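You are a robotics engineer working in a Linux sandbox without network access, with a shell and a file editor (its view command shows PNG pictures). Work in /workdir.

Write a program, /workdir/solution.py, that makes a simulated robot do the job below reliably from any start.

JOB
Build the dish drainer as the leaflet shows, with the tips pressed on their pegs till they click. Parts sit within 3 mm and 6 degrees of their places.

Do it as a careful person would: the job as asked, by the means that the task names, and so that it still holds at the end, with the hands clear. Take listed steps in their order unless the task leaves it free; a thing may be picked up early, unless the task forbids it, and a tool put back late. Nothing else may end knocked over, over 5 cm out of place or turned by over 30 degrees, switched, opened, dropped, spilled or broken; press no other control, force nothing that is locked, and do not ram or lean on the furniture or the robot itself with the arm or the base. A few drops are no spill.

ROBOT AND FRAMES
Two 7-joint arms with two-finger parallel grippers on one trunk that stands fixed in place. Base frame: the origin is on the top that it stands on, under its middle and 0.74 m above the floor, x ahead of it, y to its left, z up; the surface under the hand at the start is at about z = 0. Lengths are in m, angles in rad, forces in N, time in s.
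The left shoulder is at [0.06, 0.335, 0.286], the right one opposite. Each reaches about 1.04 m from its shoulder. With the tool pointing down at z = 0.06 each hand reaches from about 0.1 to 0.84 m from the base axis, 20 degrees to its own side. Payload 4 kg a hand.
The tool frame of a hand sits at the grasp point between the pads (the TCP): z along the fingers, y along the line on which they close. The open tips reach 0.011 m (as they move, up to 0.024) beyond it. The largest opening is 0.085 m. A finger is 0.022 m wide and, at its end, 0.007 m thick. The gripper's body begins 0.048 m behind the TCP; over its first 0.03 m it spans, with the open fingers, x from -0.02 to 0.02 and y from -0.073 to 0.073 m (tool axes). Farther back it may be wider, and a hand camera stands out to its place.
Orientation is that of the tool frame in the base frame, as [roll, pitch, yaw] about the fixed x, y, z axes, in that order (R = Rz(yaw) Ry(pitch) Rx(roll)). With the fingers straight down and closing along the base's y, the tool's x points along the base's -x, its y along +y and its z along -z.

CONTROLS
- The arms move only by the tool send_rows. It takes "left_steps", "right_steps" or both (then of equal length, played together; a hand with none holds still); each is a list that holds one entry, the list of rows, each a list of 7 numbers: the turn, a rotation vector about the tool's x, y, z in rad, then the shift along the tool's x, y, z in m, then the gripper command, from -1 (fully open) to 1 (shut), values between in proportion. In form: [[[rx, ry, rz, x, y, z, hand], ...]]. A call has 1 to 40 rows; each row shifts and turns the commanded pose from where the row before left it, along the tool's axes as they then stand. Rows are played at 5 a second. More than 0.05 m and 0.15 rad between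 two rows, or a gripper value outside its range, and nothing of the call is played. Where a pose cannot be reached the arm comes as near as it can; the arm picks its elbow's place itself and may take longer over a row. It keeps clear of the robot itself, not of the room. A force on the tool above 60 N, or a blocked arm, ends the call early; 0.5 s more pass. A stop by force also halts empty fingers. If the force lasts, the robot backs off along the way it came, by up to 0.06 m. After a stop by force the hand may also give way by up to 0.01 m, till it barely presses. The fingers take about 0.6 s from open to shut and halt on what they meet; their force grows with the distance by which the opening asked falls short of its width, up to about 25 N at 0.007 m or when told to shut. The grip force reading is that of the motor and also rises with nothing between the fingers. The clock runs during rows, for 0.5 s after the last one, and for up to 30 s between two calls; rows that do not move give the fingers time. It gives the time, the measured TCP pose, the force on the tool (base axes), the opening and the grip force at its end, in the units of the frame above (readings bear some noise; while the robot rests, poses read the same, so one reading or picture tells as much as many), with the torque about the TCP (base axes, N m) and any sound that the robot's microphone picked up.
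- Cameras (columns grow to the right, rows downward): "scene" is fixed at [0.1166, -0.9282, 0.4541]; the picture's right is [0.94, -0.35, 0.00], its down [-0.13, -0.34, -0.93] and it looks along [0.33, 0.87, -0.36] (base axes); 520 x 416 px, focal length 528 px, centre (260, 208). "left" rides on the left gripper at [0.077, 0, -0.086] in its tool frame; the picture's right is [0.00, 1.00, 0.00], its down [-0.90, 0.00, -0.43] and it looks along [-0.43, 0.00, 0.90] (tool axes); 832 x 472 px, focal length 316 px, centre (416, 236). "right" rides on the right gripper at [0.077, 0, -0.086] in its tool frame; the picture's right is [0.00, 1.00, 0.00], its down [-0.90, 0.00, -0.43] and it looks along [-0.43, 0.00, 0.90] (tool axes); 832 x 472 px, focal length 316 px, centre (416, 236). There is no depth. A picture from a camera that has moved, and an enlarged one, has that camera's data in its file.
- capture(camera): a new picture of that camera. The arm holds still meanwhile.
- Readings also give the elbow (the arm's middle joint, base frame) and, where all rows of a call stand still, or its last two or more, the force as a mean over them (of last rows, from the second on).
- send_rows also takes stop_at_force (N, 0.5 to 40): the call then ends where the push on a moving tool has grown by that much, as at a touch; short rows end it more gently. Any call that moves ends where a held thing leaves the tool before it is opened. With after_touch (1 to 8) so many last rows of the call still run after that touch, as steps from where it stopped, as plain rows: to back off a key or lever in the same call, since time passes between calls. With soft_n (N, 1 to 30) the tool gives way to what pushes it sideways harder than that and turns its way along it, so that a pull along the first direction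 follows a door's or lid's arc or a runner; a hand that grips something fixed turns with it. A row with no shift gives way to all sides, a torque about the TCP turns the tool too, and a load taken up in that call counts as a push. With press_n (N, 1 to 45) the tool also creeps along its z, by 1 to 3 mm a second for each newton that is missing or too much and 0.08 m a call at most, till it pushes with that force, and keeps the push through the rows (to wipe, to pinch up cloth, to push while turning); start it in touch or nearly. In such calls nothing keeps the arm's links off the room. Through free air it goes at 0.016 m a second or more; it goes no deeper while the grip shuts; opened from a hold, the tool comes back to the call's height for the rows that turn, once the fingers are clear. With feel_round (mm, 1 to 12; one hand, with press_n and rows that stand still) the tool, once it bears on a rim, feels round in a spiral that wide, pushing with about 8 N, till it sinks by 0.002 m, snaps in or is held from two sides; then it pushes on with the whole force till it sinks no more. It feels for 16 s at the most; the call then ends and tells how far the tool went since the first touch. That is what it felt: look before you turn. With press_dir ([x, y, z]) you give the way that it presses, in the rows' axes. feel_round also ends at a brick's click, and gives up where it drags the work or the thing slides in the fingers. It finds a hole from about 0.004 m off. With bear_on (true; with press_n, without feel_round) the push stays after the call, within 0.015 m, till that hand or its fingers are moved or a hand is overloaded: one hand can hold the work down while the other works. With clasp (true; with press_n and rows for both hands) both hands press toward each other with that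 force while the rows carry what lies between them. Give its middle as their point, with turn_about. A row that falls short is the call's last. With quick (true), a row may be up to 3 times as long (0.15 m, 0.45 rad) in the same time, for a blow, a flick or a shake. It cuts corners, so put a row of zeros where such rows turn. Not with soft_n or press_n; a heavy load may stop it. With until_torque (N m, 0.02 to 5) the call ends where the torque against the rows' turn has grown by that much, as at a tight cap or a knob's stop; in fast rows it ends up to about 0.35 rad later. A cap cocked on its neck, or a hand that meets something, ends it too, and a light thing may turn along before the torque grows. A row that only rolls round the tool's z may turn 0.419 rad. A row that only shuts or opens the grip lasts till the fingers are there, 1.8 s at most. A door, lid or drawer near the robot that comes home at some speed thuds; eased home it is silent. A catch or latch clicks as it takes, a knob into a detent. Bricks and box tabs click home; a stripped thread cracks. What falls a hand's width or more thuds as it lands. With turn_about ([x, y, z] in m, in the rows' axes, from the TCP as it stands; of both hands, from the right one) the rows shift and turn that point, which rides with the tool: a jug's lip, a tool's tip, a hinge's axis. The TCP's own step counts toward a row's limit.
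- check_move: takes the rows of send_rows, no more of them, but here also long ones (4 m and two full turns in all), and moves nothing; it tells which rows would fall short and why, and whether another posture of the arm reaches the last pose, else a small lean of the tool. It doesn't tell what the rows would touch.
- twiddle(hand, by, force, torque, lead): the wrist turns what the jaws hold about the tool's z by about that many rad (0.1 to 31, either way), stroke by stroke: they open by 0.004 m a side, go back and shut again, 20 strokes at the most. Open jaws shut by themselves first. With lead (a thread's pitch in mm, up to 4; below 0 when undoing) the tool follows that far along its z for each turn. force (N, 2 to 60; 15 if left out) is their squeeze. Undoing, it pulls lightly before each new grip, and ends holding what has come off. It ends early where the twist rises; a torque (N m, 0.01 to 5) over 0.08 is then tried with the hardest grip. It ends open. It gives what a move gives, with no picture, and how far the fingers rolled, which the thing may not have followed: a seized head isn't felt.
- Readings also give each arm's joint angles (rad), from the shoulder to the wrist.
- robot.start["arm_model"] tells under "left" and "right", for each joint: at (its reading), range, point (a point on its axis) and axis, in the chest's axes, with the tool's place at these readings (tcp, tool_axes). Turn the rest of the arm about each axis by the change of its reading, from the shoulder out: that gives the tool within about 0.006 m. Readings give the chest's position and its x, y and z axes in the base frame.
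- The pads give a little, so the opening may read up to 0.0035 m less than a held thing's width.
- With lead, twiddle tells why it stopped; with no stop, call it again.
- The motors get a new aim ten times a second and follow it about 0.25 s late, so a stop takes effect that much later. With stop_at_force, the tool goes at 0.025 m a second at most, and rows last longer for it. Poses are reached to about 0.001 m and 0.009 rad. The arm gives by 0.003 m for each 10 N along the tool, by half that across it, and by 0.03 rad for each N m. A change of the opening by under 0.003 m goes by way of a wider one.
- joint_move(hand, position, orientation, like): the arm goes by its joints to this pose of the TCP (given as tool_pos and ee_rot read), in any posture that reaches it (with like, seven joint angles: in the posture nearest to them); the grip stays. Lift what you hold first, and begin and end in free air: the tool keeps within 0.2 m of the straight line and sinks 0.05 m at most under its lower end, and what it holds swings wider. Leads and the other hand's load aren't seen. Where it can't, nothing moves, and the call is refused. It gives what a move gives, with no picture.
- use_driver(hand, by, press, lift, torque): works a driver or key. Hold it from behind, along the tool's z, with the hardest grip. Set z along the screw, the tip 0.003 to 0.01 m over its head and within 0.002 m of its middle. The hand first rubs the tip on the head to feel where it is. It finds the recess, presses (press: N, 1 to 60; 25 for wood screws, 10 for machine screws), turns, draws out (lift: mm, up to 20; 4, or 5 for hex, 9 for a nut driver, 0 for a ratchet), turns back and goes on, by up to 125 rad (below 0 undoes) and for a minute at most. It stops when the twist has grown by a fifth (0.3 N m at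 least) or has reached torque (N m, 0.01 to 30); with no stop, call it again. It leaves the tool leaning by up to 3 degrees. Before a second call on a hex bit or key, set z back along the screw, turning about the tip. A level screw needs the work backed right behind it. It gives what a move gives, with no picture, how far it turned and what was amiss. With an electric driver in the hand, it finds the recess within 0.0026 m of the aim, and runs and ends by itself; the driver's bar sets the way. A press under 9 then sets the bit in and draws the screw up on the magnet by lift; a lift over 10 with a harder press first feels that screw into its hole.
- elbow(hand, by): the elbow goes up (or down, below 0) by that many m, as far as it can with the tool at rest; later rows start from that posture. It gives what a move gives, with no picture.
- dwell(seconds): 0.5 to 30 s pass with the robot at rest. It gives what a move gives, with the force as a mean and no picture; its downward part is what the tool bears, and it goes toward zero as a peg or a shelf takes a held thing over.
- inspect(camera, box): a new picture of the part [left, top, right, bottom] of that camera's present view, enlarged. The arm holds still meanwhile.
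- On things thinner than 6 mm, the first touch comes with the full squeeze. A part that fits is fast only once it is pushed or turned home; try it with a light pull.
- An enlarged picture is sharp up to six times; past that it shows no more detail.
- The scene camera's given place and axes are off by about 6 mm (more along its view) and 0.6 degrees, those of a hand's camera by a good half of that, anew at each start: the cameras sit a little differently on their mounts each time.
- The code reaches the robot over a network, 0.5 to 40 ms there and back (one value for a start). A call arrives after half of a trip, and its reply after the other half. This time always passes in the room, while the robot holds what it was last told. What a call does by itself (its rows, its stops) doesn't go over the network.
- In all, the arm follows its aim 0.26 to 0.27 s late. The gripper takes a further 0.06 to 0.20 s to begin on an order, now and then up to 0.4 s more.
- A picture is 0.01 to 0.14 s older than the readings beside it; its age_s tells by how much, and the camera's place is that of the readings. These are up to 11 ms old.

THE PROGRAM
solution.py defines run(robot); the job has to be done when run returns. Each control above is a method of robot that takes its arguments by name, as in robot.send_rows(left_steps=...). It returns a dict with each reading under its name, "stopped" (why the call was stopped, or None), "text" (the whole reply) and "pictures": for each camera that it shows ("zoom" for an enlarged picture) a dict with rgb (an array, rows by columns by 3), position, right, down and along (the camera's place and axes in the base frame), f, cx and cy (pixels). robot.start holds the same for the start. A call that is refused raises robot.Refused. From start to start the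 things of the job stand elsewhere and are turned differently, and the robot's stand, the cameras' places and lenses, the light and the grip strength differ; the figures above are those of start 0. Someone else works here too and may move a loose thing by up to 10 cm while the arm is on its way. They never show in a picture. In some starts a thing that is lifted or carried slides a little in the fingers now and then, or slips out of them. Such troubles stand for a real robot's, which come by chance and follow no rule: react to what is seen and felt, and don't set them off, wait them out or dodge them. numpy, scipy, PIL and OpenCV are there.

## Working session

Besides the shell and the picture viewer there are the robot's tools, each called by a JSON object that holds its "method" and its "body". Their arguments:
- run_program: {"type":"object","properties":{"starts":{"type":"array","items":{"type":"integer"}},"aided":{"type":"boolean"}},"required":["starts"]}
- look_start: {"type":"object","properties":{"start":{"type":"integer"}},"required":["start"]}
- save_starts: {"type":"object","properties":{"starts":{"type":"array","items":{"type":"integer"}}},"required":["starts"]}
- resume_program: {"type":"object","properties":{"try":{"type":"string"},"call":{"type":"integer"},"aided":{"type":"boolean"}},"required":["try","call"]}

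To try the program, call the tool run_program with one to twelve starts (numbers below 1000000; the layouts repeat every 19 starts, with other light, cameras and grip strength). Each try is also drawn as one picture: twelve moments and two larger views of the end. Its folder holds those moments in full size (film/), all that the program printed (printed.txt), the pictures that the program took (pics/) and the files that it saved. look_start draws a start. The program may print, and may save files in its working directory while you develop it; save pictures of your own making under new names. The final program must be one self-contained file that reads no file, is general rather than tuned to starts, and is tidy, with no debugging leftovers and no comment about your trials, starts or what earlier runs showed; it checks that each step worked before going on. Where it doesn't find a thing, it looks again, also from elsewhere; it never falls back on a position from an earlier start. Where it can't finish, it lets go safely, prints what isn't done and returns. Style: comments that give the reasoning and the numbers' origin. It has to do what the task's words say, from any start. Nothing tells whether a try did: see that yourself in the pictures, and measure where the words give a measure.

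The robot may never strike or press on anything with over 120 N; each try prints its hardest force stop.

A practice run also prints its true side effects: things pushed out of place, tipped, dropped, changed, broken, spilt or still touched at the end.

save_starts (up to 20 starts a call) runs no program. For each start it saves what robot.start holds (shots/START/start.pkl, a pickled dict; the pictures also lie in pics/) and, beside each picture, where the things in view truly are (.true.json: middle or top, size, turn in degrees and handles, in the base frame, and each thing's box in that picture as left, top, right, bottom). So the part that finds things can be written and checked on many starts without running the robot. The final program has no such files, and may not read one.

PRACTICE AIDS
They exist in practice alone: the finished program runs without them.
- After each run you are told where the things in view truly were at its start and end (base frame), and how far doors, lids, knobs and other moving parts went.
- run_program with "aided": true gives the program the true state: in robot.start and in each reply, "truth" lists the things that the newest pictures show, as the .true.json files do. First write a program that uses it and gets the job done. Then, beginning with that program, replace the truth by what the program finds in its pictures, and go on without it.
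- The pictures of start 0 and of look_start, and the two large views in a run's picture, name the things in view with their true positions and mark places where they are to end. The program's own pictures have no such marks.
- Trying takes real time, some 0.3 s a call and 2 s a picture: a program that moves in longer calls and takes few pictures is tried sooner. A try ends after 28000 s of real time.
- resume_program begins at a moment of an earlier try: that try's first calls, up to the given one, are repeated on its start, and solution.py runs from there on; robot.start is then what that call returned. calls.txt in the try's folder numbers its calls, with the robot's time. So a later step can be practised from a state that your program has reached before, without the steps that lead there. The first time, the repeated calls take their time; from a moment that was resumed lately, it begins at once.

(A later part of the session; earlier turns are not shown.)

```bash
cd /workdir; cat dev/src/d_motion.py
```

```text
# ---------------------------------------------------------------------------------------------
# Moving
# ---------------------------------------------------------------------------------------------

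UPPER_ARM, FOREARM, WRIST_TO_TCP = 0.421, 0.314, 0.310  # from the robot's arm model
# From shoulder to wrist it is 0.243 m at the elbow's end stop and 0.735 m with the arm straight.
LEAST_SPAN, MOST_SPAN = 0.255, 0.72
FULL_OPENING = 0.085
ROWS_A_CALL = 40
STILL = [0.0] * 6


def tool_pose(position, yaw, tilt=(0.0, 0.0)):
    """The tool pointing down, turned by `yaw`, then tilted by a level rotation vector."""
    return shift(*position) @ turn(*tilt) @ turn(z=yaw) @ HAND_DOWN


def yaw_and_tilt(pose):
    x, y, z = pose[:3, 2]
    tilt = np.array([y, -x]) * np.arctan2(np.hypot(x, y), -z) / max(np.hypot(x, y), 1e-9)
    return heading(turn(*-tilt) @ pose @ HAND_DOWN), tilt


def raised(pose, by):
    return shift(z=by) @ pose


def backed(pose, by):
    """The tool's pose drawn back along its fingers."""
    return pose @ shift(z=-by)


def straight(start, goal, stride, angle_stride=0.1):
    """Poses along the straight way from start to goal, without the start."""
    step = step_of(inverse(start) @ goal)
    count = int(np.ceil(max(np.linalg.norm(step[:3]) / stride,
                            np.linalg.norm(step[3:]) / angle_stride, 1e-6)))
    return [start @ pose_of(step * (k + 1) / count) for k in range(count)]


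class Arm:
    """One arm with its gripper and camera. `state` is shared and holds the newest readings."""

    def __init__(self, robot, state, side):
        self.robot, self.state, self.side = robot, state, side
        self.sign = 1 if side == "left" else -1
        chest = np.array(robot.start["chest position"])
        self.shoulder = chest + robot.start["arm_model"][side]["point"][1]
        self.grip_order = -1.0
        self.heard = ""
        self.lens = Lens()
        self.mount = None
        self.full_view = robot.start["pictures"][side]
        self.failed = []  # poses that the arm fell short of, or where it met something

    def call(self, control, **arguments):
        try:
            return getattr(self.robot, control)(**arguments)
        except self.robot.Refused as refusal:
            raise Trouble(f"{control} was refused: {refusal}") from refusal

    # Readings

    def read(self, name):
        return np.array(self.state[f"{self.side}_{name}"])

    @property
    def pose(self):
        pose = shift(*self.read("tool_pos"))
        pose[:3, :3] = Rotation.from_euler("xyz", self.read("ee_rot")).as_matrix()
        return pose

    @property
    def opening(self):
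        return float(self.read("opening"))

    def hand(self):
        return Thing("hand", self.pose, finger_shape(round(self.opening / MM)) + HAND_SHAPE)

    # Posture. With the elbow up the wrist lies in the upright plane through the shoulder, and the
    # last joint reads pi - winding: how far the hand is turned from facing its own shoulder.

    def wrist(self, pose):
        return pose[:3, 3] - WRIST_TO_TCP * pose[:3, 2] - self.shoulder

    def polar(self, pose):
        """Distance and bearing of the wrist from the shoulder's axis, and the winding."""
        x, y, _ = self.wrist(pose)
        bearing = np.arctan2(y, x)
        return np.hypot(x, y), bearing, self.sign * (yaw_and_tilt(pose)[0] - bearing) % (2 * np.pi)

    def posture(self, pose):
        """Joint angles of the elbow-up posture for a pose, or None if it is out of reach."""
        radius, bearing, winding = self.polar(pose)
        height = self.wrist(pose)[2]
        span = np.hypot(radius, height)
        if not LEAST_SPAN < span < MOST_SPAN or radius < 0.15:
            return None
        elbow = np.arccos((span ** 2 - UPPER_ARM ** 2 - FOREARM ** 2) / (2 * UPPER_ARM * FOREARM))
        shoulder = (np.pi / 2 - np.arctan2(height, radius)
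                    - np.arctan2(FOREARM * np.sin(elbow), UPPER_ARM + FOREARM * np.cos(elbow)))
        fingers = pose[:3, 2] @ (turn(z=bearing) @ turn(y=shoulder + elbow))[:3, :3]
        # To tilt the hand sideways the forearm rolls, and the last joint has to make up for that.
        roll = np.arctan2(fingers[1], max(fingers[0], 0.25))
        return [-self.sign * bearing, shoulder, 0.0, elbow, self.sign * roll,
                np.arccos(np.clip(fingers[2], -1, 1)), np.pi - winding - self.sign * roll]

    def can_take(self, pose):
        """Whether the pose leaves the wrist's joints (ends at 2.04 and 3.05 rad) some room."""
        joints = self.posture(pose)
        return joints is not None and joints[5] < 1.9 and abs(joints[6]) < 2.6

    def has_strayed(self):
        """After slanted poses the elbow may be left far to one side, or the forearm rolled over."""
        joints = np.abs(self.read("joint angles"))
        return joints[2] > 1.5 or joints[4] > 1.7

    def within_reach(self, pose):
        """The pose, shifted toward the shoulder or away from it as far as the elbow needs."""
        x, y, z = self.wrist(pose)
        least, most = [np.sqrt(max(span ** 2 - z ** 2, 0.16 ** 2))
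                       for span in (LEAST_SPAN + MM, MOST_SPAN - MM)]
        stretch = np.clip(np.hypot(x, y), least, most) / np.hypot(x, y) - 1
        return shift(stretch * x, stretch * y) @ pose

    def swing(self, start, goal):
        """Poses from start to goal that go round the shoulder and keep off the wrist's stop."""
        ends = [np.r_[self.polar(pose), pose[2, 3], yaw_and_tilt(pose)[1]] for pose in (start, goal)]
        if abs(wrap(ends[0][2])) < 0.7:  # near its stop only the joint tells the winding
            wound = np.pi - self.read("joint angles")[6]
            ends[0][2] = wound + wrap(ends[0][2] - wound)

        def between(share):
            radius, bearing, winding, height, *tilt = ends[0] + (ends[1] - ends[0]) * share
            pose = tool_pose([0, 0, height], bearing + self.sign * winding, tilt)
            wrist = self.shoulder[:2] + radius * np.array([np.cos(bearing), np.sin(bearing)])
            pose[:2, 3] = wrist + WRIST_TO_TCP * pose[:2, 2]
            return self.within_reach(pose)

        coarse = [between(share) for share in np.linspace(0, 1, 9)]
        steps = np.array([step_of(inverse(a) @ b) for a, b in zip(coarse, coarse[1:])])
        rows = 8 * max(np.linalg.norm(steps[:, :3], axis=1).max() / 0.045,
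                       np.linalg.norm(steps[:, 3:], axis=1).max() / 0.135)
        # Easing in and out spares the grip; the middle rows are then 1.25 times the mean.
        shares = np.linspace(0, 1, int(rows * 1.25) + 2)[1:]
        return [between(0.5 * s + 0.5 * s * s * (3 - 2 * s)) for s in shares]

    # Rows

    def rows(self, poses, longest=(0.049, 0.148)):
        rows, last = [], self.pose
        for goal in poses:
            for pose in straight(last, goal, *longest):
                step = step_of(inverse(last) @ pose)
                rows.append([float(v) for v in (*step[3:], *step[:3], self.grip_order)])
                last = pose
        return rows

    def reaches(self, poses):
        """Whether the robot says that it can follow these poses from where it is."""
        some = poses[::-int(np.ceil(len(poses) / ROWS_A_CALL))][::-1]
        reply = self.call("check_move", **{f"{self.side}_steps": [self.rows(some, (1, 4))]})
        if "fall short" in reply["text"]: note('    check_move !!', reply["text"][:200])  # LOG
        return "fall short" not in reply["text"]

    def send(self, rows, **options):
        """Plays rows; gives why they were stopped, or None."""
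        for first in range(0, len(rows), ROWS_A_CALL):
            steps = {f"{self.side}_steps": [rows[first:first + ROWS_A_CALL]]}
            reply = self.call("send_rows", **steps, **options)
            self.state.update(reply)
            self.heard += str(reply.get("heard") or "")
            if reply.get("heard"): note('    heard', reply["heard"])  # LOG
            if reply["stopped"] and "as was asked" not in reply["stopped"] and "amount asked" not in reply["stopped"]: note('    STOPPED', reply["stopped"][:100])  # LOG
            if reply["stopped"]:
                return reply["stopped"]
        return None

    def follow(self, poses):
        return self.send(self.rows(poses) + [STILL + [self.grip_order]])

    def settle(self, goal, point=(0, 0, 0), within=0.5 * MM, tries=3):
        """Corrects till `point` (tool frame) is where the goal has it. The arm's aim moves in
        steps of about 1 mm and half a degree, so the turn is put right first, then the point."""
        for attempt in range(tries):
            pose = self.pose
            if attempt == 0 and angle_between(pose, goal) > 0.4 * DEG:
                self.follow(straight(pose, goal, 0.01, 0.05))
                continue
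            miss = apply(goal, point) - apply(pose, point)
            if np.abs(miss * [1, 1, 0.5]).max() < within:
                break
            self.follow(straight(pose, shift(*miss) @ pose, 0.01))

    def feel(self, by, force, stride=3 * MM):
        """Shifts the tool till it meets `force` newtons; tells whether it did. The arm stops a
        row late, so a short `stride` makes the touch gentle."""
        goal = shift(*by) @ self.pose
        return self.send(self.rows(straight(self.pose, goal, stride)), stop_at_force=force)

    def press(self, force, rows, **options):
        """Bears down with `force` newtons for so many rows."""
        self.send([STILL + [self.grip_order]] * rows, press_n=force,
                  press_dir=(-self.pose[2, :3]).tolist(), **options)

    def twist(self, torque):
        """Turns about the vertical by up to 3 degrees, till it meets this torque."""
        pose = self.pose
        poses = [about(shift(*pose[:3, 3]), turn(z=k * 0.25 * DEG)) @ pose for k in range(1, 13)]
        self.send(self.rows(poses), until_torque=torque)

    def set_opening(self, width):
        self.grip_order = float(np.clip(1 - 2 * width / FULL_OPENING, -1, 1))
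        self.send([STILL + [self.grip_order]] * 2)

    def unfold(self, goal):
        """Goes by the joints to the elbow-up posture of a pose, from whatever posture."""
        angles = Rotation.from_matrix(goal[:3, :3]).as_euler("xyz")
        self.state.update(self.call(
            "joint_move", hand=self.side, position=goal[:3, 3].tolist(),
            orientation=angles.tolist(), like=[float(angle) for angle in self.posture(goal)]))

    # Pictures

    def look(self, points=None):
        """A new view; with points (base frame), enlarged to show just these."""
        picture = None
        if points is not None:
            local = apply(inverse(self.pose @ self.mount @ self.lens.offset), points)
            pixels = (local[:, :2] / np.maximum(local[:, 2:], 0.02) * self.full_view["f"]
                      + [self.full_view["cx"], self.full_view["cy"]])
            size = np.array(self.full_view["rgb"].shape[1::-1])
            low, high = pixels.min(0).clip(0, size), pixels.max(0).clip(0, size)
            half = np.maximum((high - low) / 2 + 8, size / 10)  # five times at the most
            if (half < 0.42 * size).all():
                middle = np.clip((low + high) / 2, half, size - half)
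                box = [int(v) for v in (*(middle - half), *(middle + half))]
                picture = self.call("inspect", camera=self.side, box=box)["pictures"]["zoom"]
        if picture is None:
            picture = self.call("capture", camera=self.side)["pictures"][self.side]
        if self.mount is None:
            self.mount = inverse(self.pose) @ stated_camera(picture)
        return View(picture, self.lens, stated_camera(picture) @ inverse(self.mount), self.opening)
```

```bash
cd /workdir; cat dev/src/e_plan.py
```

```text
# ---------------------------------------------------------------------------------------------
# Choosing a grip, a way, a place to look from and a place to set a part down
# ---------------------------------------------------------------------------------------------

ENTRY_ROOM, EXIT_ROOM = 12 * MM, 7 * MM  # by how much the fingers are wider than the part
HALF_FINGER = 11 * MM
WALL_X = 0.77  # the table ends at a wall 0.78 to 0.79 m ahead
ROOMY = 0.03  # more room than this is not worth anything
EASY, DEAREST = 8, 45  # costs of grips: one that needs no second thought, and the limit
MEETING = (0.40, 0.0, 0.22)  # where one hand passes a part to the other, well over the drainer
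SIGHT_LINE = [Solid(rod((77, -86), (14, -4), 5))]  # from the camera to the fingertips


def clearance(shape, pose, cloud):
    """The least distance of a shape from table, wall and a cloud of points, up to ROOMY."""
    corners = apply(pose, np.vstack([solid.points for solid in shape]))
    low, high = corners.min(0), corners.max(0)
    least = min(ROOMY, low[2], WALL_X - high[0])
    if least > 0:
        near = apply(inverse(pose), cloud[((cloud > low - least) & (cloud < high + least)).all(1)])
        for solid in shape:
            points = near[np.abs(near - solid.centre).max(1) < solid.radius + max(least, 0)]
            if len(points) and solid.look != "hole":
                least = min(least, (points @ solid.planes[:, :3].T + solid.planes[:, 3]).max(1).min())
    return least


def hand_clearance(pose, opening, cloud):
    """The hand's body is known less well than its fingers, so it keeps 8 mm more."""
    fingers = clearance(finger_shape(round(opening / MM)), pose, cloud)
    return fingers if fingers < 0 else min(fingers, clearance(HAND_SHAPE, pose, cloud) - 8 * MM)


def cloud_of(things):
    return np.vstack([thing.surface() for thing in things])


class Site:
    """Where a part can be pinched, in the part's frame and in mm. The fingers close along the
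    frame's y and come from its z, or slanted from there; their foremost corner passes the point
    by `depth`. A `flat` site is for a part that lies so low that they have to touch the floor."""

    def __init__(self, point, closing, toward, width, depth, cost, flat=False):
        self.frame = shift(*np.array(point) * MM)
        self.frame[:3, :3] = np.c_[np.cross(closing, toward), closing, toward]
        self.width, self.depth, self.cost, self.flat = width * MM, depth * MM, cost, flat

    def tool(self, slant):
        """The tool's pose. If the finger's middle can't come over the point, its corner does."""
        sine = abs(np.sin(slant))
        inward = min(HALF_FINGER, self.depth / max(2 * sine, 1e-9))
        bite = (self.depth - inward * sine) / np.cos(slant)
        return (self.frame @ turn(y=slant) @ HAND_DOWN
                @ shift((HALF_FINGER - inward) * np.sign(slant), 0, bite - finger_reach(self.width)))


def firm_sites(kind):
    """The grips with which a part is put in: from above, and a lying tip from its side."""
    x, y, z = np.eye(3)
    if kind == "rail":
        return [Site((along, 0, 14), y, z, 22, depth, abs(along) / 40 + (9 - depth) / 3)
                for along in range(-72, 73, 18) for depth in (9, 6)]
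    if kind == "tip":
        return [Site((0, 0, 12), y, z, 21, 7, 0), Site((0, 0, 12), y, z, 21, 4.5, 1.5),
                Site((0, 0, 9), y, x, 21, 7.5, 3)]
    point, width, depth = {"low hoop": ((0, 0, 70), 12, 12), "tall hoop": ((0, 0, 105), 12, 12),
                           "peg": ((0, 0, 85), 12, 14), "cup": ((0, 23.5, 68), 3, 12),
                           "divider": ((0, 0, 80), 4, 12)}[kind]
    return [Site(point, y, z, width, depth - less, less / 3) for less in (0, 3)]


def spare_sites(thing):
    """The grips with which a part that has fallen over is taken up, with the hand either way round."""
    x, y, z = np.eye(3)
    if thing.kind == "rail":
        sites = [((along, 3, 11), z, y, 22, 7, abs(along) / 40) for along in (45, -45, 80, -80)]
    elif thing.kind == "peg":
        sites = [((0, 0, up), y, x, width, width / 3, abs(up - 52) / 30, True)
                 for up, width in ((52, 12), (22, 16), (65, 12), (85, 12))]
    elif thing.kind == "tip":
        sites = [((0, 0, 7), y, -z, 21, 8, 0), ((0, 0, 10), z, x, 20, 7.5, 1)]
    elif thing.kind == "divider":
        sites = [((0, 0, up), x, y, 42, 0.4, abs(up - 40) / 20, True) for up in (40, 18, 58, 75)]
    elif thing.kind == "cup":
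        sites = [((63.5, 0, 70), x, z, 3, 9, 0), ((50, 0, 30), y, x, 50, 12, 0)]
        sites += [((along, 0, 14), y, -z, 50, 12, 0) for along in (0, 35)]
        sites += [((along, 12, 40), z, y, 79.5, 4, 1) for along in (0, -35, 35)]
    else:
        # Wire and sleeve are round, so the fingers can close level however the hoop is tipped.
        top, up = HOOP_HEIGHT[thing.kind], thing.pose[2, :3] + 1e-6
        places = [((s * 50, 0, top - below), z, 6, abs(below - 35) / 20)
                  for s in (-1, 1) for below in (26, 35, 44, 55)]
        places += [((along, 0, top), x, 12, 2 + abs(along) / 20) for along in (0, -20, 20)]
        sites = []
        for (point, axis, width, cost), roll in itertools.product(places, (0, -35, 35)):
            closing = apply(turn(*axis * roll * DEG), np.cross(axis, up))
            closing /= np.linalg.norm(closing)
            sites.append((point, closing, np.cross(closing, axis), width, width / 4,
                          cost + abs(roll) / 35, True))
    return [Site(point, way * closing, *rest) for point, closing, *rest in sites for way in (1, -1)]


def likenesses(kind, pose, flipped=False):
    """The poses in which a part looks and fits as in this one. A rail and a divider are also the
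    same when `flipped` over; of a round part that lies, one likeness has its y level."""
    count = 24 if kind in ROUND_KINDS else 2
    if kind in ROUND_KINDS and abs(pose[2, 2]) < 0.99:
        pose = pose @ turn(z=np.arctan2(pose[2, 1], pose[2, 0]))
    poses = [pose @ turn(z=2 * np.pi * k / count) for k in range(count)]
    if flipped and kind in ("rail", "divider"):
        poses += [like @ about(shift(*BODIES[kind][2][:3, 3]), HAND_DOWN) for like in poses]
    return poses


class Grip:
    """One way to take a part and bring it to a goal."""

    def __init__(self, arm, thing, site, tool, cost, picking, placing):
        self.arm, self.thing, self.site, self.cost = arm, thing, site, cost
        self.held = inverse(tool)  # the part's pose in the tool frame
        # The part's poses; how wide the fingers come; how far over its goal the part is let go.
        self.start, self.opening, _ = picking
        self.goal, _, self.short = placing

    def tool_for(self, pose):
        """The tool's pose that has the part at this one."""
        return pose @ inverse(self.held)


def pose_cost(arm, pose):
    """Best is an upright hand on its own side, well inside its reach and far from the wrist's
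    stop and from poses that have failed."""
    slant = np.pi - lean(pose)
    if slant > 80 * DEG or not arm.can_take(pose):
        return np.inf
    radius, _, winding = arm.polar(pose)
    failures = sum(distance(pose, other) < 0.1 and angle_between(pose, other) < 10 * DEG
                   for other in arm.failed)
    return (slant / (25 * DEG) + (max(slant - 30 * DEG, 0) / (20 * DEG)) ** 2 + 3 * abs(pose[2, 1])
            + (max(0.32 - radius, radius - 0.6, 0) / 0.06) ** 2
            + (max(-arm.sign * pose[1, 3] - 0.05, 0) / 0.09) ** 2
            + 0.3 * abs(winding - np.pi / 2) / np.pi + max(abs(winding - np.pi) - 2.1, 0)
            + 4 * failures)


def best_end(arm, ends, tool, width, ways, cloud, limit):
    """Of the poses `ends` of a part, the one at which the hand (`tool`, in the part's frame) fits
    best. Shut, it goes straight up or down; open, along its fingers. `ways` lists (opening, height
    over the end, cost). Gives the cost and (end, opening, height), or None for these."""
    options = [(pose_cost(arm, end @ tool), end) for end in ends]
    options = [(cost + extra, end, opening, short) for cost, end in options
               for opening, short, extra in ways if cost + extra < limit]
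    best = None
    for cost, end, opening, short in sorted(options, key=lambda option: option[0]):
        if cost >= limit:
            break
        pose = raised(end @ tool, short)
        checks = ([(raised(pose, up), width) for up in (0, 0.02, 0.05)]
                  + [(backed(pose, back), opening) for back in (0, 0.015, 0.04, 0.07)])
        room = ROOMY
        for check in checks:
            if room > MM:
                room = min(room, hand_clearance(*check, cloud))
        if room > MM:
            cost += max(4.9 * MM - room, 0) / (2 * MM) + 2 * (clearance(SIGHT_LINE, pose, cloud) < 0)
            if cost < limit:
                limit, best = cost, (end, opening, short)
    return limit, best


def choose_grip(arms, thing, sites, goals, cloud, limit, may_fall=False, giver=None):
    """The cheapest grip with which an arm gets at both the part and one of the goals, or None.
    If the part `may_fall` the last few millimetres, the fingers needn't fit in at the goal. A
    `giver` is the other hand, which holds the part till it is taken."""
    starts = likenesses(thing.kind, thing.pose, True)
    at_start = np.vstack([cloud, giver.surface()]) if giver else cloud
    own = Thing(thing.kind, shift(z=1)).surface()
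    options = []
    for site, slant in itertools.product(sites, np.arange(-60, 61, 15) * DEG):
        tool = site.tool(slant)
        # The camera can't see a long part's foot behind the fingers.
        behind = 0 if thing.kind == "rail" else max(-inverse(tool)[0, 3] - 0.015, 0) / 0.015
        by_corner = site.flat * abs(slant) / (10 * DEG)  # slanted, only a finger's corner gets so low
        options.append((site.cost + behind + by_corner, abs(slant) / (25 * DEG), site, tool))
    best = None
    for cost, least_more, site, tool in sorted(options, key=lambda option: option[0] + option[1]):
        if cost + least_more >= limit:
            break
        wide, narrow = [min(site.width + room, FULL_OPENING) for room in (ENTRY_ROOM, EXIT_ROOM)]
        if any(hand_clearance(raised(backed(tool, back), 1), narrow, own) < MM for back in (0, 0.015)):
            continue
        falls = [(narrow, short * MM, short / 3) for short in ((0, 6, 11) if may_fall else (0,))]
        for arm in arms:
            first, picking = best_end(arm, starts, tool, site.width, [(wide, 0, 0), (narrow, 0, 1.5)],
                                      at_start, limit - cost)
            if picking:
                second, placing = best_end(arm, goals, tool, site.width, falls, cloud,
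                                           limit - cost - first)
                if placing:
                    limit = cost + first + second
                    best = Grip(arm, thing, site, tool, limit, picking, placing)
    return best


def seat_grip(arms, thing, home, cloud, limit=DEAREST, giver=None):
    return choose_grip(arms, thing, firm_sites(thing.kind), likenesses(thing.kind, home), cloud,
                       limit, giver=giver)


def handover_grip(arms, thing, home, cloud, limit=DEAREST):
    """A grip that holds a part out, its top leaning toward the other hand, so that this one can
    take it to its home. Its cost is that of both grips."""
    middle = inverse(shift(*BODIES[thing.kind][2][:3, 3]))
    offers = []
    for (giver, taker), site in itertools.product((arms, arms[::-1]), spare_sites(thing)):
        goals = [shift(*MEETING) @ turn(x=-taker.sign * 45 * DEG) @ turn(z=spin * DEG) @ middle
                 for spin in range(0, 360, 30)]
        offers.append((choose_grip([giver], thing, [site], goals, cloud, limit), taker))
    best = None
    for grip, taker in sorted((offer for offer in offers if offer[0]), key=lambda offer: offer[0].cost):
        fingers = [finger_shape(round(width / MM)) for width in (grip.site.width, grip.opening)]
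        hand = Thing("hand", grip.tool_for(grip.goal), sum(fingers, HAND_SHAPE))
        onward = seat_grip([taker], Thing(thing.kind, grip.goal), home, cloud,
                           min(limit - grip.cost, 2 * EASY), hand)
        if onward:
            grip.cost += onward.cost
            limit, best = grip.cost, grip
    return best


def stopover_grip(arms, thing, home, cloud, area):
    """A grip that lays a part on a free spot, best where it can then be taken to its home. Its
    cost is that of all the grips."""
    turns = [np.eye(4)] if thing.kind in ON_THE_TABLE else []
    turns += ([turn(y=-np.pi / 2)] if thing.kind in ROUND_KINDS
              else [turn(x=np.pi / 2), turn(x=-np.pi / 2)])
    if thing.kind == "tip":  # one that stands on its head topples once it leans by over 42 degrees
        turns.append(turn(y=-120 * DEG))
    sites = firm_sites(thing.kind) + spare_sites(thing)
    best = None
    for turned in turns:
        goals = free_poses(thing.kind, turned, area, cloud)
        for _ in range(6):
            grip = choose_grip(arms, thing, sites, goals, cloud, DEAREST, may_fall=True)
            if grip is None:
                break
            laid = Thing(thing.kind, grip.goal)
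            onward = (seat_grip(arms, laid, home, cloud, 2 * EASY)
                      or handover_grip(arms, laid, home, cloud, 3 * EASY))
            grip.cost += onward.cost if onward else DEAREST
            if best is None or grip.cost < best.cost:
                best = grip
            if best.cost < 3 * EASY:
                return best
            goals = [goal for goal in goals if goal is not grip.goal]
    return best


def free_poses(kind, turned, area, cloud):
    """Poses on the table for a part that is turned so: for each of twelve headings, three places
    with room round it, near the middle of the arms' reach."""
    taken = KDTree(cloud[:, :2])
    rest = resting(kind, turned)
    points = Thing(kind, rest).surface()
    points = points[::len(points) // 60 + 1]
    spots = np.mgrid[0.2:0.6:0.025, area[0][1] + 0.12:area[1][1] - 0.1:0.025].reshape(2, -1).T
    poses = []
    for yaw in np.arange(12) * np.pi / 6:
        footprint = apply(turn(z=yaw), points)[:, :2]
        room = taken.query(spots[:, None] + footprint, distance_upper_bound=0.07)[0].min(1)
        worth = np.where(room > 0.015, np.minimum(room, 0.07), -9)
        worth -= 0.12 * np.linalg.norm((spots - [0.38, 0]) * [2, 1], axis=1)
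        for _ in range(3):
            if worth.max() > -1:
                spot = spots[worth.argmax()]
                poses.append(shift(*spot) @ turn(z=yaw) @ rest)
                worth[np.linalg.norm(spots - spot, axis=1) < 0.18] = -9
    return poses


def shove_for(arms, thing, cloud):
    """A stroke of the shut fingers that pushes a part out of a spot where they can't get round
    it. Gives the arm and the tool's first and last pose, or None."""
    own, aim = thing.surface(), apply(thing.pose, BODIES[thing.kind][2][:3, 3])
    cloud = cloud[np.linalg.norm(cloud[:, :2] - aim[:2], axis=1) < 0.4]
    walls = KDTree(cloud[cloud[:, 2] > own[:, 2].min() + 2 * MM, :2])
    strokes = []
    for bearing in np.arange(0, 360, 5) * DEG:
        way = turn(z=bearing)[:3, 0]
        for length in np.arange(0.01, 0.16, 0.01):
            # A part that only grazes something slides along it.
            if clearance(thing.shape, shift(*way * length + 3 * MM * UP) @ thing.pose, cloud) < -3 * MM:
                break
            room = min(walls.query((aim + way * length)[:2])[0], 0.06)
            if length > 0.025:
                strokes.append((room - 0.1 * length, bearing, length))
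    with_part = np.vstack([cloud, own])
    for _, bearing, length in sorted(strokes, reverse=True):
        along = shift(*aim[:2]) @ turn(z=bearing)
        ahead = apply(inverse(along), own)
        ahead = ahead[np.abs(ahead[:, 1]) < HALF_FINGER]
        low, high = ahead[:, 2].min(), ahead[:, 2].max()
        height = low + max(0.2 * (high - low), 1.5 * MM) + finger_reach(0)
        for arm, yaw in itertools.product(arms, (90, -90, 0, 180)):
            first, last = [along @ tool_pose([ahead[:, 0].min() + x, 0, height], yaw * DEG)
                           for x in (-0.017, length - 0.011)]
            checks = ([(raised(first, up), with_part) for up in (0, 0.02, 0.05, 0.09)]
                      + [(pose, cloud) for pose in straight(first, last, 0.015)]
                      + [(raised(last, up), cloud) for up in (0.02, 0.05, 0.09)])
            if max(pose_cost(arm, first), pose_cost(arm, last)) < EASY / 2 \
                    and all(hand_clearance(pose, 0, points) > MM for pose, points in checks):
                return arm, first, last
    return None


def viewpoint(arm, target, away, winding, cloud, aside):
    """A pose with the fingers pointing at the target from about `away`, or so far `aside` of it
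    toward the camera, with room round the hand and about this winding; slanted or further off
    where that is needed."""
    x, y, _ = target - arm.shoulder
    yaw = np.arctan2(y, x) + arm.sign * winding * DEG
    tilts = [(0, 0)] + [slant * DEG * np.array([np.cos(way), np.sin(way)])
                        for slant in (15, 30) for way in np.arange(8) * np.pi / 4]
    options = list(itertools.product(tilts, (0, 0.05, 0.1), {aside, 0}))
    poses = [tool_pose(target, yaw, tilt) @ shift(out, 0, -away - more) for tilt, more, out in options]
    costs = [pose_cost(arm, pose) + 30 * (more + aside - out)
             for pose, (_, more, out) in zip(poses, options)]
    for k in np.argsort(costs):
        if costs[k] < np.inf and hand_clearance(poses[k], arm.opening, cloud) > 0.018:
            return poses[k]
    return None


def route(arm, goal, cloud, load, lowest=0.0):
    """Three lists of poses that lead up, round the shoulder and down to the goal, as low as leaves
    2 cm of room, or else 1 cm. `load` is the shape of what is held, in the tool frame."""
    start = arm.pose
    heights = np.arange(max(min(max(start[2, 3], goal[2, 3]), 0.2), lowest), 0.52, 0.025)
    for room, height in itertools.product((0.02, 0.008), heights):
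        rise, descent = [[end] + [arm.within_reach(pose) for pose in
                                  straight(end, raised(end, max(height - end[2, 3], 0)), 0.03)]
                         for end in (start, goal)]
        way = arm.swing(rise[-1], descent[-1])
        if all(hand_clearance(pose, arm.opening, cloud) > room - 5 * MM
               and (not load or clearance(load, pose, cloud) > room) for pose in way[::-1]):
            return rise[1:], way, descent[::-1]
    raise Trouble("there is no free way for the hand")
```

```bash
cd /workdir; cat dev/src/f_bench.py
```

```text
# ---------------------------------------------------------------------------------------------
# The drainer's seats, and what is known of the table
# ---------------------------------------------------------------------------------------------

HOLE_DEPTH = 22
TIP_BORE = 14.4


class Seat:
    """A place in the drainer. `depth` is how far its part sinks from the first touch till home."""

    def __init__(self, name, kind, depth_mm, offset, on=()):
        self.name, self.kind, self.depth = name, kind, depth_mm * MM
        self.offset = offset
        self.on = on  # the seats whose parts carry this one; the tray if there are none
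        self.part = None
        self.clicked = False
        self.done = False

    def bases(self, tray):
        return [seat.part for seat in self.on] or [tray]

    def pose(self, tray):
        if len(self.on) < 2:
            return self.bases(tray)[0].pose @ self.offset
        a, b = [(nearest_like("rail", rail.pose, tray.pose) @ self.offset)[:3, 3]
                for rail in self.bases(tray)]
        return shift(*(a + b) / 2) @ turn(z=np.arctan2(b[1] - a[1], b[0] - a[0]))


def leaflet_seats():
    """The seats in the leaflet's order. Each hoop goes in while one of its sides is still free."""
    def at(x=0.0, y=0.0, z=0.0, yaw=0.0):
        return shift(x * MM, y * MM, z * MM) @ turn(z=yaw * DEG)

    rails = [Seat(f"rail {k + 1}", "rail", 29 - FLOOR, at(RAIL_X, s * RAIL_Y, FLOOR))
             for k, s in enumerate((1, -1))]
    hoops = [Seat(f"hoop {k + 3}", "low hoop" if k > 0 else "tall hoop", HOLE_DEPTH,
                  at(k * HOOP_PITCH, 0, 22 - HOLE_DEPTH), rails) for k in (1, 0, -1, -2, 2)]
    pegs = [Seat(f"peg {k + 1}", "peg", 30 - FLOOR, at(SOCKET_X, s * SOCKET_Y, FLOOR))
            for k, s in enumerate((1, 0, -1))]
    tips = [Seat(f"tip {k + 1}", "tip", TIP_BORE, at(z=100 - TIP_BORE), [peg])
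            for k, peg in enumerate(pegs)]
    cup = Seat("cup", "cup", 20 - FLOOR, at(CUP_X, 0, FLOOR, 90))
    dividers = [Seat(f"divider {k + 1}", "divider", 76.5, at(s * SLOT_Y, 0, 3, 90), [cup])
                for k, s in enumerate((1, -1))]
    return rails + hoops + pegs + tips + [cup] + dividers


def nearest_like(kind, goal, pose):
    """Of the poses that are as good as `goal` for such a part, the one nearest to `pose`."""
    angle = heading(inverse(goal) @ pose)
    return goal @ turn(z=angle if kind in ROUND_KINDS else np.round(angle / np.pi) * np.pi)


def box_round(pose, half_x, half_y, heights):
    return apply(pose, block(half_x, half_y, heights) * MM)


def camera_down(x, y, height, yaw):
    """The tool's pose with its camera at this place, looking straight down."""
    pose = tool_pose([0, 0, 0], yaw) @ turn(y=np.arctan2(0.43, 0.90))
    return shift(*(np.array([x, y, height]) - apply(pose, [0.077, 0, -0.086]))) @ pose


# Camera places (x, y, winding in degrees), 0.47 m up, that together show the whole table, and a
# second set for what the first leaves hidden.
SURVEYS = [{"left": [(0.38, 0.30, 270), (0.38, 0.36, 90), (0.38, 0.08, 90)],
            "right": [(0.38, -0.50, 270), (0.38, -0.38, 90), (0.38, -0.12, 90)]},
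           {"left": [(0.52, 0.35, 180), (0.30, 0.15, 120), (0.50, 0.10, 90)],
            "right": [(0.55, -0.45, 180), (0.30, -0.55, 120), (0.28, -0.15, 120), (0.52, -0.2, 90)]}]
EMPTY = 1.2 * MM  # the thinnest thing held, the cup's wall, reads 2.6 mm


class Bench:
    """The arms and the things round them: moves among these, and looks that keep track of them."""

    def __init__(self, robot):
        self.state = dict(robot.start)
        self.arms = [Arm(robot, self.state, side) for side in ("left", "right")]
        self.seats = leaflet_seats()
        self.area = (np.array([0.03, -0.75]), np.array([WALL_X, 0.55]))
        self.tray = None
        self.tray_for = {}  # where each arm found it
        self.seen_by = None  # the arm whose measure of the drainer holds now
        self.fixtures = [Thing("robot", np.eye(4), ROBOT_SHAPE)]
        self.loose = []
        self.astray = None  # a part that has to be looked for, at the pose where it last was
        self.working = None
        self.grip = None  # while a part is held

    def drainer(self):
        return [thing for thing in [self.tray] + [seat.part for seat in self.seats] if thing]

    def things(self, but=None):
        """All that is known to be in the working arm's way."""
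        hands = [arm.hand() for arm in self.arms if self.is_out(arm) and arm is not self.working]
        return [thing for thing in self.drainer() + self.loose + self.fixtures + hands
                if thing is not but]

    def shift_drainer(self, change):
        for thing in self.drainer():
            thing.pose = change @ thing.pose

    def lose(self, thing, text):
        """Notes that a part has to be looked for, and gives the trouble to raise."""
        self.loose = [other for other in self.loose if other is not thing]
        self.astray = thing
        return Trouble(text)

    # Getting about

    def check_hold(self):
        grip = self.grip
        if grip:
            grip.thing.pose = grip.arm.pose @ grip.held
            if grip.arm.opening < EMPTY:
                note('  DROPPED !!', pp(grip.thing.pose), grip.arm.opening, self.state['clock'])  # LOG
                self.grip = None
                raise self.lose(grip.thing, "it slipped out of the fingers")

    def move(self, arm, poses):
        stopped = arm.follow(poses)
        if stopped:
            arm.follow([])  # the fingers need a moment to show whether they are empty
        self.check_hold()
        if stopped:
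            raise Trouble(f"the {arm.side} arm was stopped on its way: {stopped}")

    def go(self, arm, goal):
        """Takes the hand to a pose, over all that is on the table."""
        grip = self.grip if self.grip and self.grip.arm is arm else None
        load = moved(grip.thing.shape, grip.held) if grip else ()
        cloud = cloud_of(self.things(grip and grip.thing))
        way = sum(route(arm, goal, cloud, load), [])
        if (arm.has_strayed() and not grip) or not arm.reaches(way):
            # A move by the joints may sink by 0.05 m; from 0.33 m it still clears the leaflet.
            note('    by joints !!', arm.read('joint angles'))  # LOG
            rise, _, way = route(arm, goal, cloud, load, 0.33)
            self.move(arm, rise)
            arm.unfold(way[0])
        self.move(arm, way)
        if distance(arm.pose, goal) > 8 * MM or angle_between(arm.pose, goal) > 3 * DEG:
            arm.failed.append(goal)
            raise Trouble(f"the {arm.side} arm fell short of its pose")

    def rest_pose(self, arm):
        return camera_down(0.36, arm.sign * 0.42, 0.47, arm.sign * np.pi / 2)

    def is_out(self, arm):
        return distance(arm.pose, self.rest_pose(arm)) > 0.03

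    def other(self, arm):
        return self.arms[arm is self.arms[0]]

    def take_over(self, arm):
        """Clears the other arm away unless it holds a part. The arms disagree by a millimetre or
        two about where the tray is, so the drainer is shifted to where this one found it."""
        other = self.other(arm)
        if self.is_out(other) and not (self.grip and self.grip.arm is other):
            self.working = other
            self.go(other, self.rest_pose(other))
        if len(self.tray_for) == 2:
            self.shift_drainer(self.tray_for[arm] @ inverse(self.tray_for[self.seen_by]))
        self.working = self.seen_by = arm

    def unfold(self):
        for arm in self.arms:
            arm.follow(straight(arm.pose, raised(arm.pose, max(0.40 - arm.pose[2, 3], 0)), 0.04))
        for arm in sorted(self.arms, key=lambda arm: -abs(arm.pose[1, 3])):
            arm.unfold(self.rest_pose(arm))

    # Looking

    def survey(self, spots):
        views = []
        for arm in sorted(self.arms, key=lambda arm: self.working not in (None, arm)):
            self.take_over(arm)
            arm.set_opening(FULL_OPENING)
            for x, y, winding in spots[arm.side]:
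                self.go(arm, camera_down(x, y, 0.47, arm.sign * winding * DEG))
                views.append(arm.look())
        return views

    def look_from(self, target, away, windings, points=None, aside=0.0):
        """The working arm's views of a target, one for each winding that it has room for."""
        arm, views = self.working, []
        for winding in windings:
            cloud = cloud_of(self.things(self.grip and self.grip.thing))
            pose = viewpoint(arm, target, away, winding, cloud, aside)
            if pose is not None:
                self.go(arm, pose)
                views.append(arm.look(points))
        return views

    def look_round(self, target, away, points=None, aside=0.0):
        """Views of a target from three sides, by an arm that is near it. Views from further
        `aside` tell heights better."""
        if not self.grip:
            far = self.working.sign * target[1] < -0.08
            self.take_over(self.other(self.working) if far else self.working)
            self.working.set_opening(FULL_OPENING)
        wound = self.working.polar(self.working.pose)[2] > np.pi
        return self.look_from(target, away, (60, 180, 300)[::-1 if wound else 1], points, aside)

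    def calibrate(self, arm):
        """Looks at the tray from four sides and two heights, since errors of the camera's mount
        turn with the hand and errors of its aim grow with the distance."""
        self.take_over(arm)
        views = []
        for winding, height, x, half in ((60, 0.25, 0, 175), (140, 0.11, 90, 80),
                                         (220, 0.25, 0, 175), (300, 0.11, 90, 80)):
            middle = self.tray.pose @ shift(x * MM)
            views += self.look_from(middle[:3, 3], height, [winding],
                                    box_round(middle, half, 80, (20,)))
        share = calibrate(arm.lens, self.tray, views, self.things())
        note('calibrated', arm.side, len(views), share, pp(self.tray.pose), step_of(arm.lens.offset) * 1000, arm.lens.scale * 100)  # LOG
        self.tray_for[arm] = self.tray.pose
        return share > 0.6

    def take_stock(self, views):
        """Finds the holders and the parts that are not known yet; tells whether all are now. The
        large things come first, so that no bit of them is taken for a small one."""
        def count(kind):
            return sum(thing.kind == kind for thing in self.things())

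        for holder in [holder for holder in SLOTS if not count(holder)]:
            for full in find_upright("full " + holder, 1, views, self.things(), self.area):
                parts = [Thing(kind, full.pose @ slot) for kind, slot in SLOTS[holder]]
                self.fixtures.append(Thing(holder, full.pose))
                self.loose += parts
                for part in parts:
                    part.holder = self.fixtures[-1]
                    refit(part, views, self.things(), 3)
        for kind, wanted in ON_THE_TABLE.items():
            if count(kind) < wanted:
                self.loose += find_upright(kind, wanted - count(kind), views, self.things(), self.area)
        return len(self.loose) == len(self.seats)

    def get_bearings(self):
        self.unfold()
        views = []
        for spots in SURVEYS:
            views += self.survey(spots)
            # The dark tray and the pale leaflet stand out less from the table than the parts do.
            trays = find_upright("tray and rim", 1, views, self.things(), self.area, 0.28)
            if trays:
                break
        else:
            raise Trouble("the tray was not found")
        self.tray = Thing("tray", trays[0].pose)
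        x, y, _ = self.tray.pose[:3, 3]
        # This table ends 0.58 m right of the tray; the neighbour's things begin 0.55 m left of it.
        self.area = (np.array([0.03, y - 0.6]), np.array([WALL_X, y + 0.52]))
        self.fixtures.append(Thing("neighbour", shift(x, y)))
        self.fixtures += find_upright("leaflet", 1, views, self.things(), self.area, 0.2)
        for arm in self.arms[::-1]:
            if not (self.calibrate(arm) or self.calibrate(arm)):
                raise Trouble(f"the {arm.side} camera's pictures of the tray don't agree")
        if not self.take_stock(views):
            self.take_stock(views + self.survey(SURVEYS[1]))

    def follow_drainer(self, view):
        """Follows the drainer if it was pushed a little; tells whether it may be there still."""
        to_tray = inverse(self.tray.pose)
        whole = Thing("drainer", self.tray.pose, [
            solid for thing in self.drainer() for solid in moved(thing.shape, to_tray @ thing.pose)
            if solid.stuff != "steel"])
        others = [thing for thing in self.things() if thing not in self.drainer()]
        pose, share, length = fit(whole, [view], others, spread_of(3, 3, yaw=1), 5 * MM)
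        note('  drainer', (pp(pose) - pp(whole.pose))[[0, 1, 5]], share, length, '!!' if share < 0.45 else '')  # LOG
        if share > 0.4:
            self.shift_drainer(pose @ to_tray)
        return share > 0.4 or length < 0.15

    def find_drainer_again(self):
        place = self.tray.pose[:3, 3]
        views = self.look_round(place, 0.3)
        others = [thing for thing in self.things() if thing not in self.drainer()]
        for tray in find_upright("tray and rim", 1, views, others, area_round(place, 0.15), 0.28):
            self.shift_drainer(nearest_like("tray", tray.pose, self.tray.pose) @ inverse(self.tray.pose))
        for view in views:
            self.follow_drainer(view)

    def pin_down(self, kind, poses):
        """Looks closely at a place where a part may lie, and gives the part if it does."""
        middle = apply(poses[0], BODIES[kind][2][:3, 3])
        size = np.linalg.norm(Thing(kind, poses[0]).corners() - middle, axis=1).max()
        half = size / MM + 15
        box = box_round(shift(*middle), half, half, (-half, half))
        views = self.look_round(middle, 0.08 + size, box, 0.06)
        if len(views) < 2:
            return None
        closer = guesses(kind, views, self.things(), area_round(middle, size + 0.02))
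        value, thing = settle_on(kind, poses[:1] + (closer or [poses])[0], views, self.things())
        thing.pose = max(likenesses(kind, thing.pose, True), key=lambda pose: pose[2, 2].round(3))
        return thing if value > 0.62 else None  # true finds reach 0.75, false ones 0.5

    def find_again(self, group, views, least):
        """Follows a thing that someone may have moved, by 0.1 m at most, with those that stand in
        it. Tells whether it was found."""
        first = group[0]
        kind = first.kind
        if len(group) > 1:
            kind = f"full {kind} with " + ", ".join(sorted(thing.kind for thing in group[1:]))
            SHAPES.setdefault(kind, sum((moved(thing.shape, inverse(first.pose) @ thing.pose)
                                         for thing in group), []))
        others = [thing for thing in self.things() if thing not in group]
        for found in find_upright(kind, 1, views, others, area_round(first.middle(), 0.14), least):
            change = found.pose @ inverse(first.pose)
            for thing in group:
                thing.pose = change @ thing.pose
            return True
        return False

    def with_its_parts(self, thing):
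        return [thing] + [part for part in self.loose if part.holder is thing]

    def follow_neighbours(self, lost, views):
        """What went wrong with a part may be due to something near it having been moved."""
        for thing in self.fixtures + self.loose:
            stands = thing.kind in (*SLOTS, *ON_THE_TABLE) and lean(thing.pose) < 2 * DEG
            near = open_views(thing, views) if stands and distance(thing.pose, lost.pose) < 0.3 else []
            if near and thing is not lost.holder and is_gone(thing, near, self.things()):
                self.find_again(self.with_its_parts(thing), views, SURE)

    def search(self):
        """Looks for the part that is astray, which may lie any way: where it was, round that
        place, then over the whole table."""
        lost, self.astray = self.astray, None
        kind = lost.kind
        place = np.r_[np.clip(lost.middle()[:2], *self.area), 0]
        views = self.look_round(place, 0.3, aside=0.07)
        area = np.clip(area_round(place, 0.25), *self.area)
        self.follow_neighbours(lost, views)
        if lost.holder and self.find_again(self.with_its_parts(lost.holder) + [lost], views, LIKELY) \
                and refit(lost, views, self.things(), 3) > LIKELY:
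            self.loose.append(lost)
            return
        unmoved = [[lost.pose]] if settle_on(kind, [lost.pose], views, self.things())[0] > 0.5 else []
        for spots in [None] + SURVEYS:
            if spots:
                views, area, unmoved = views + self.survey(spots), self.area, []
            for poses in unmoved + guesses(kind, views, self.things(), area):
                thing = self.pin_down(kind, poses)
                if thing:
                    self.loose.append(thing)
                    return
        raise DeadEnd(f"the {kind} that is missing was not found")
```

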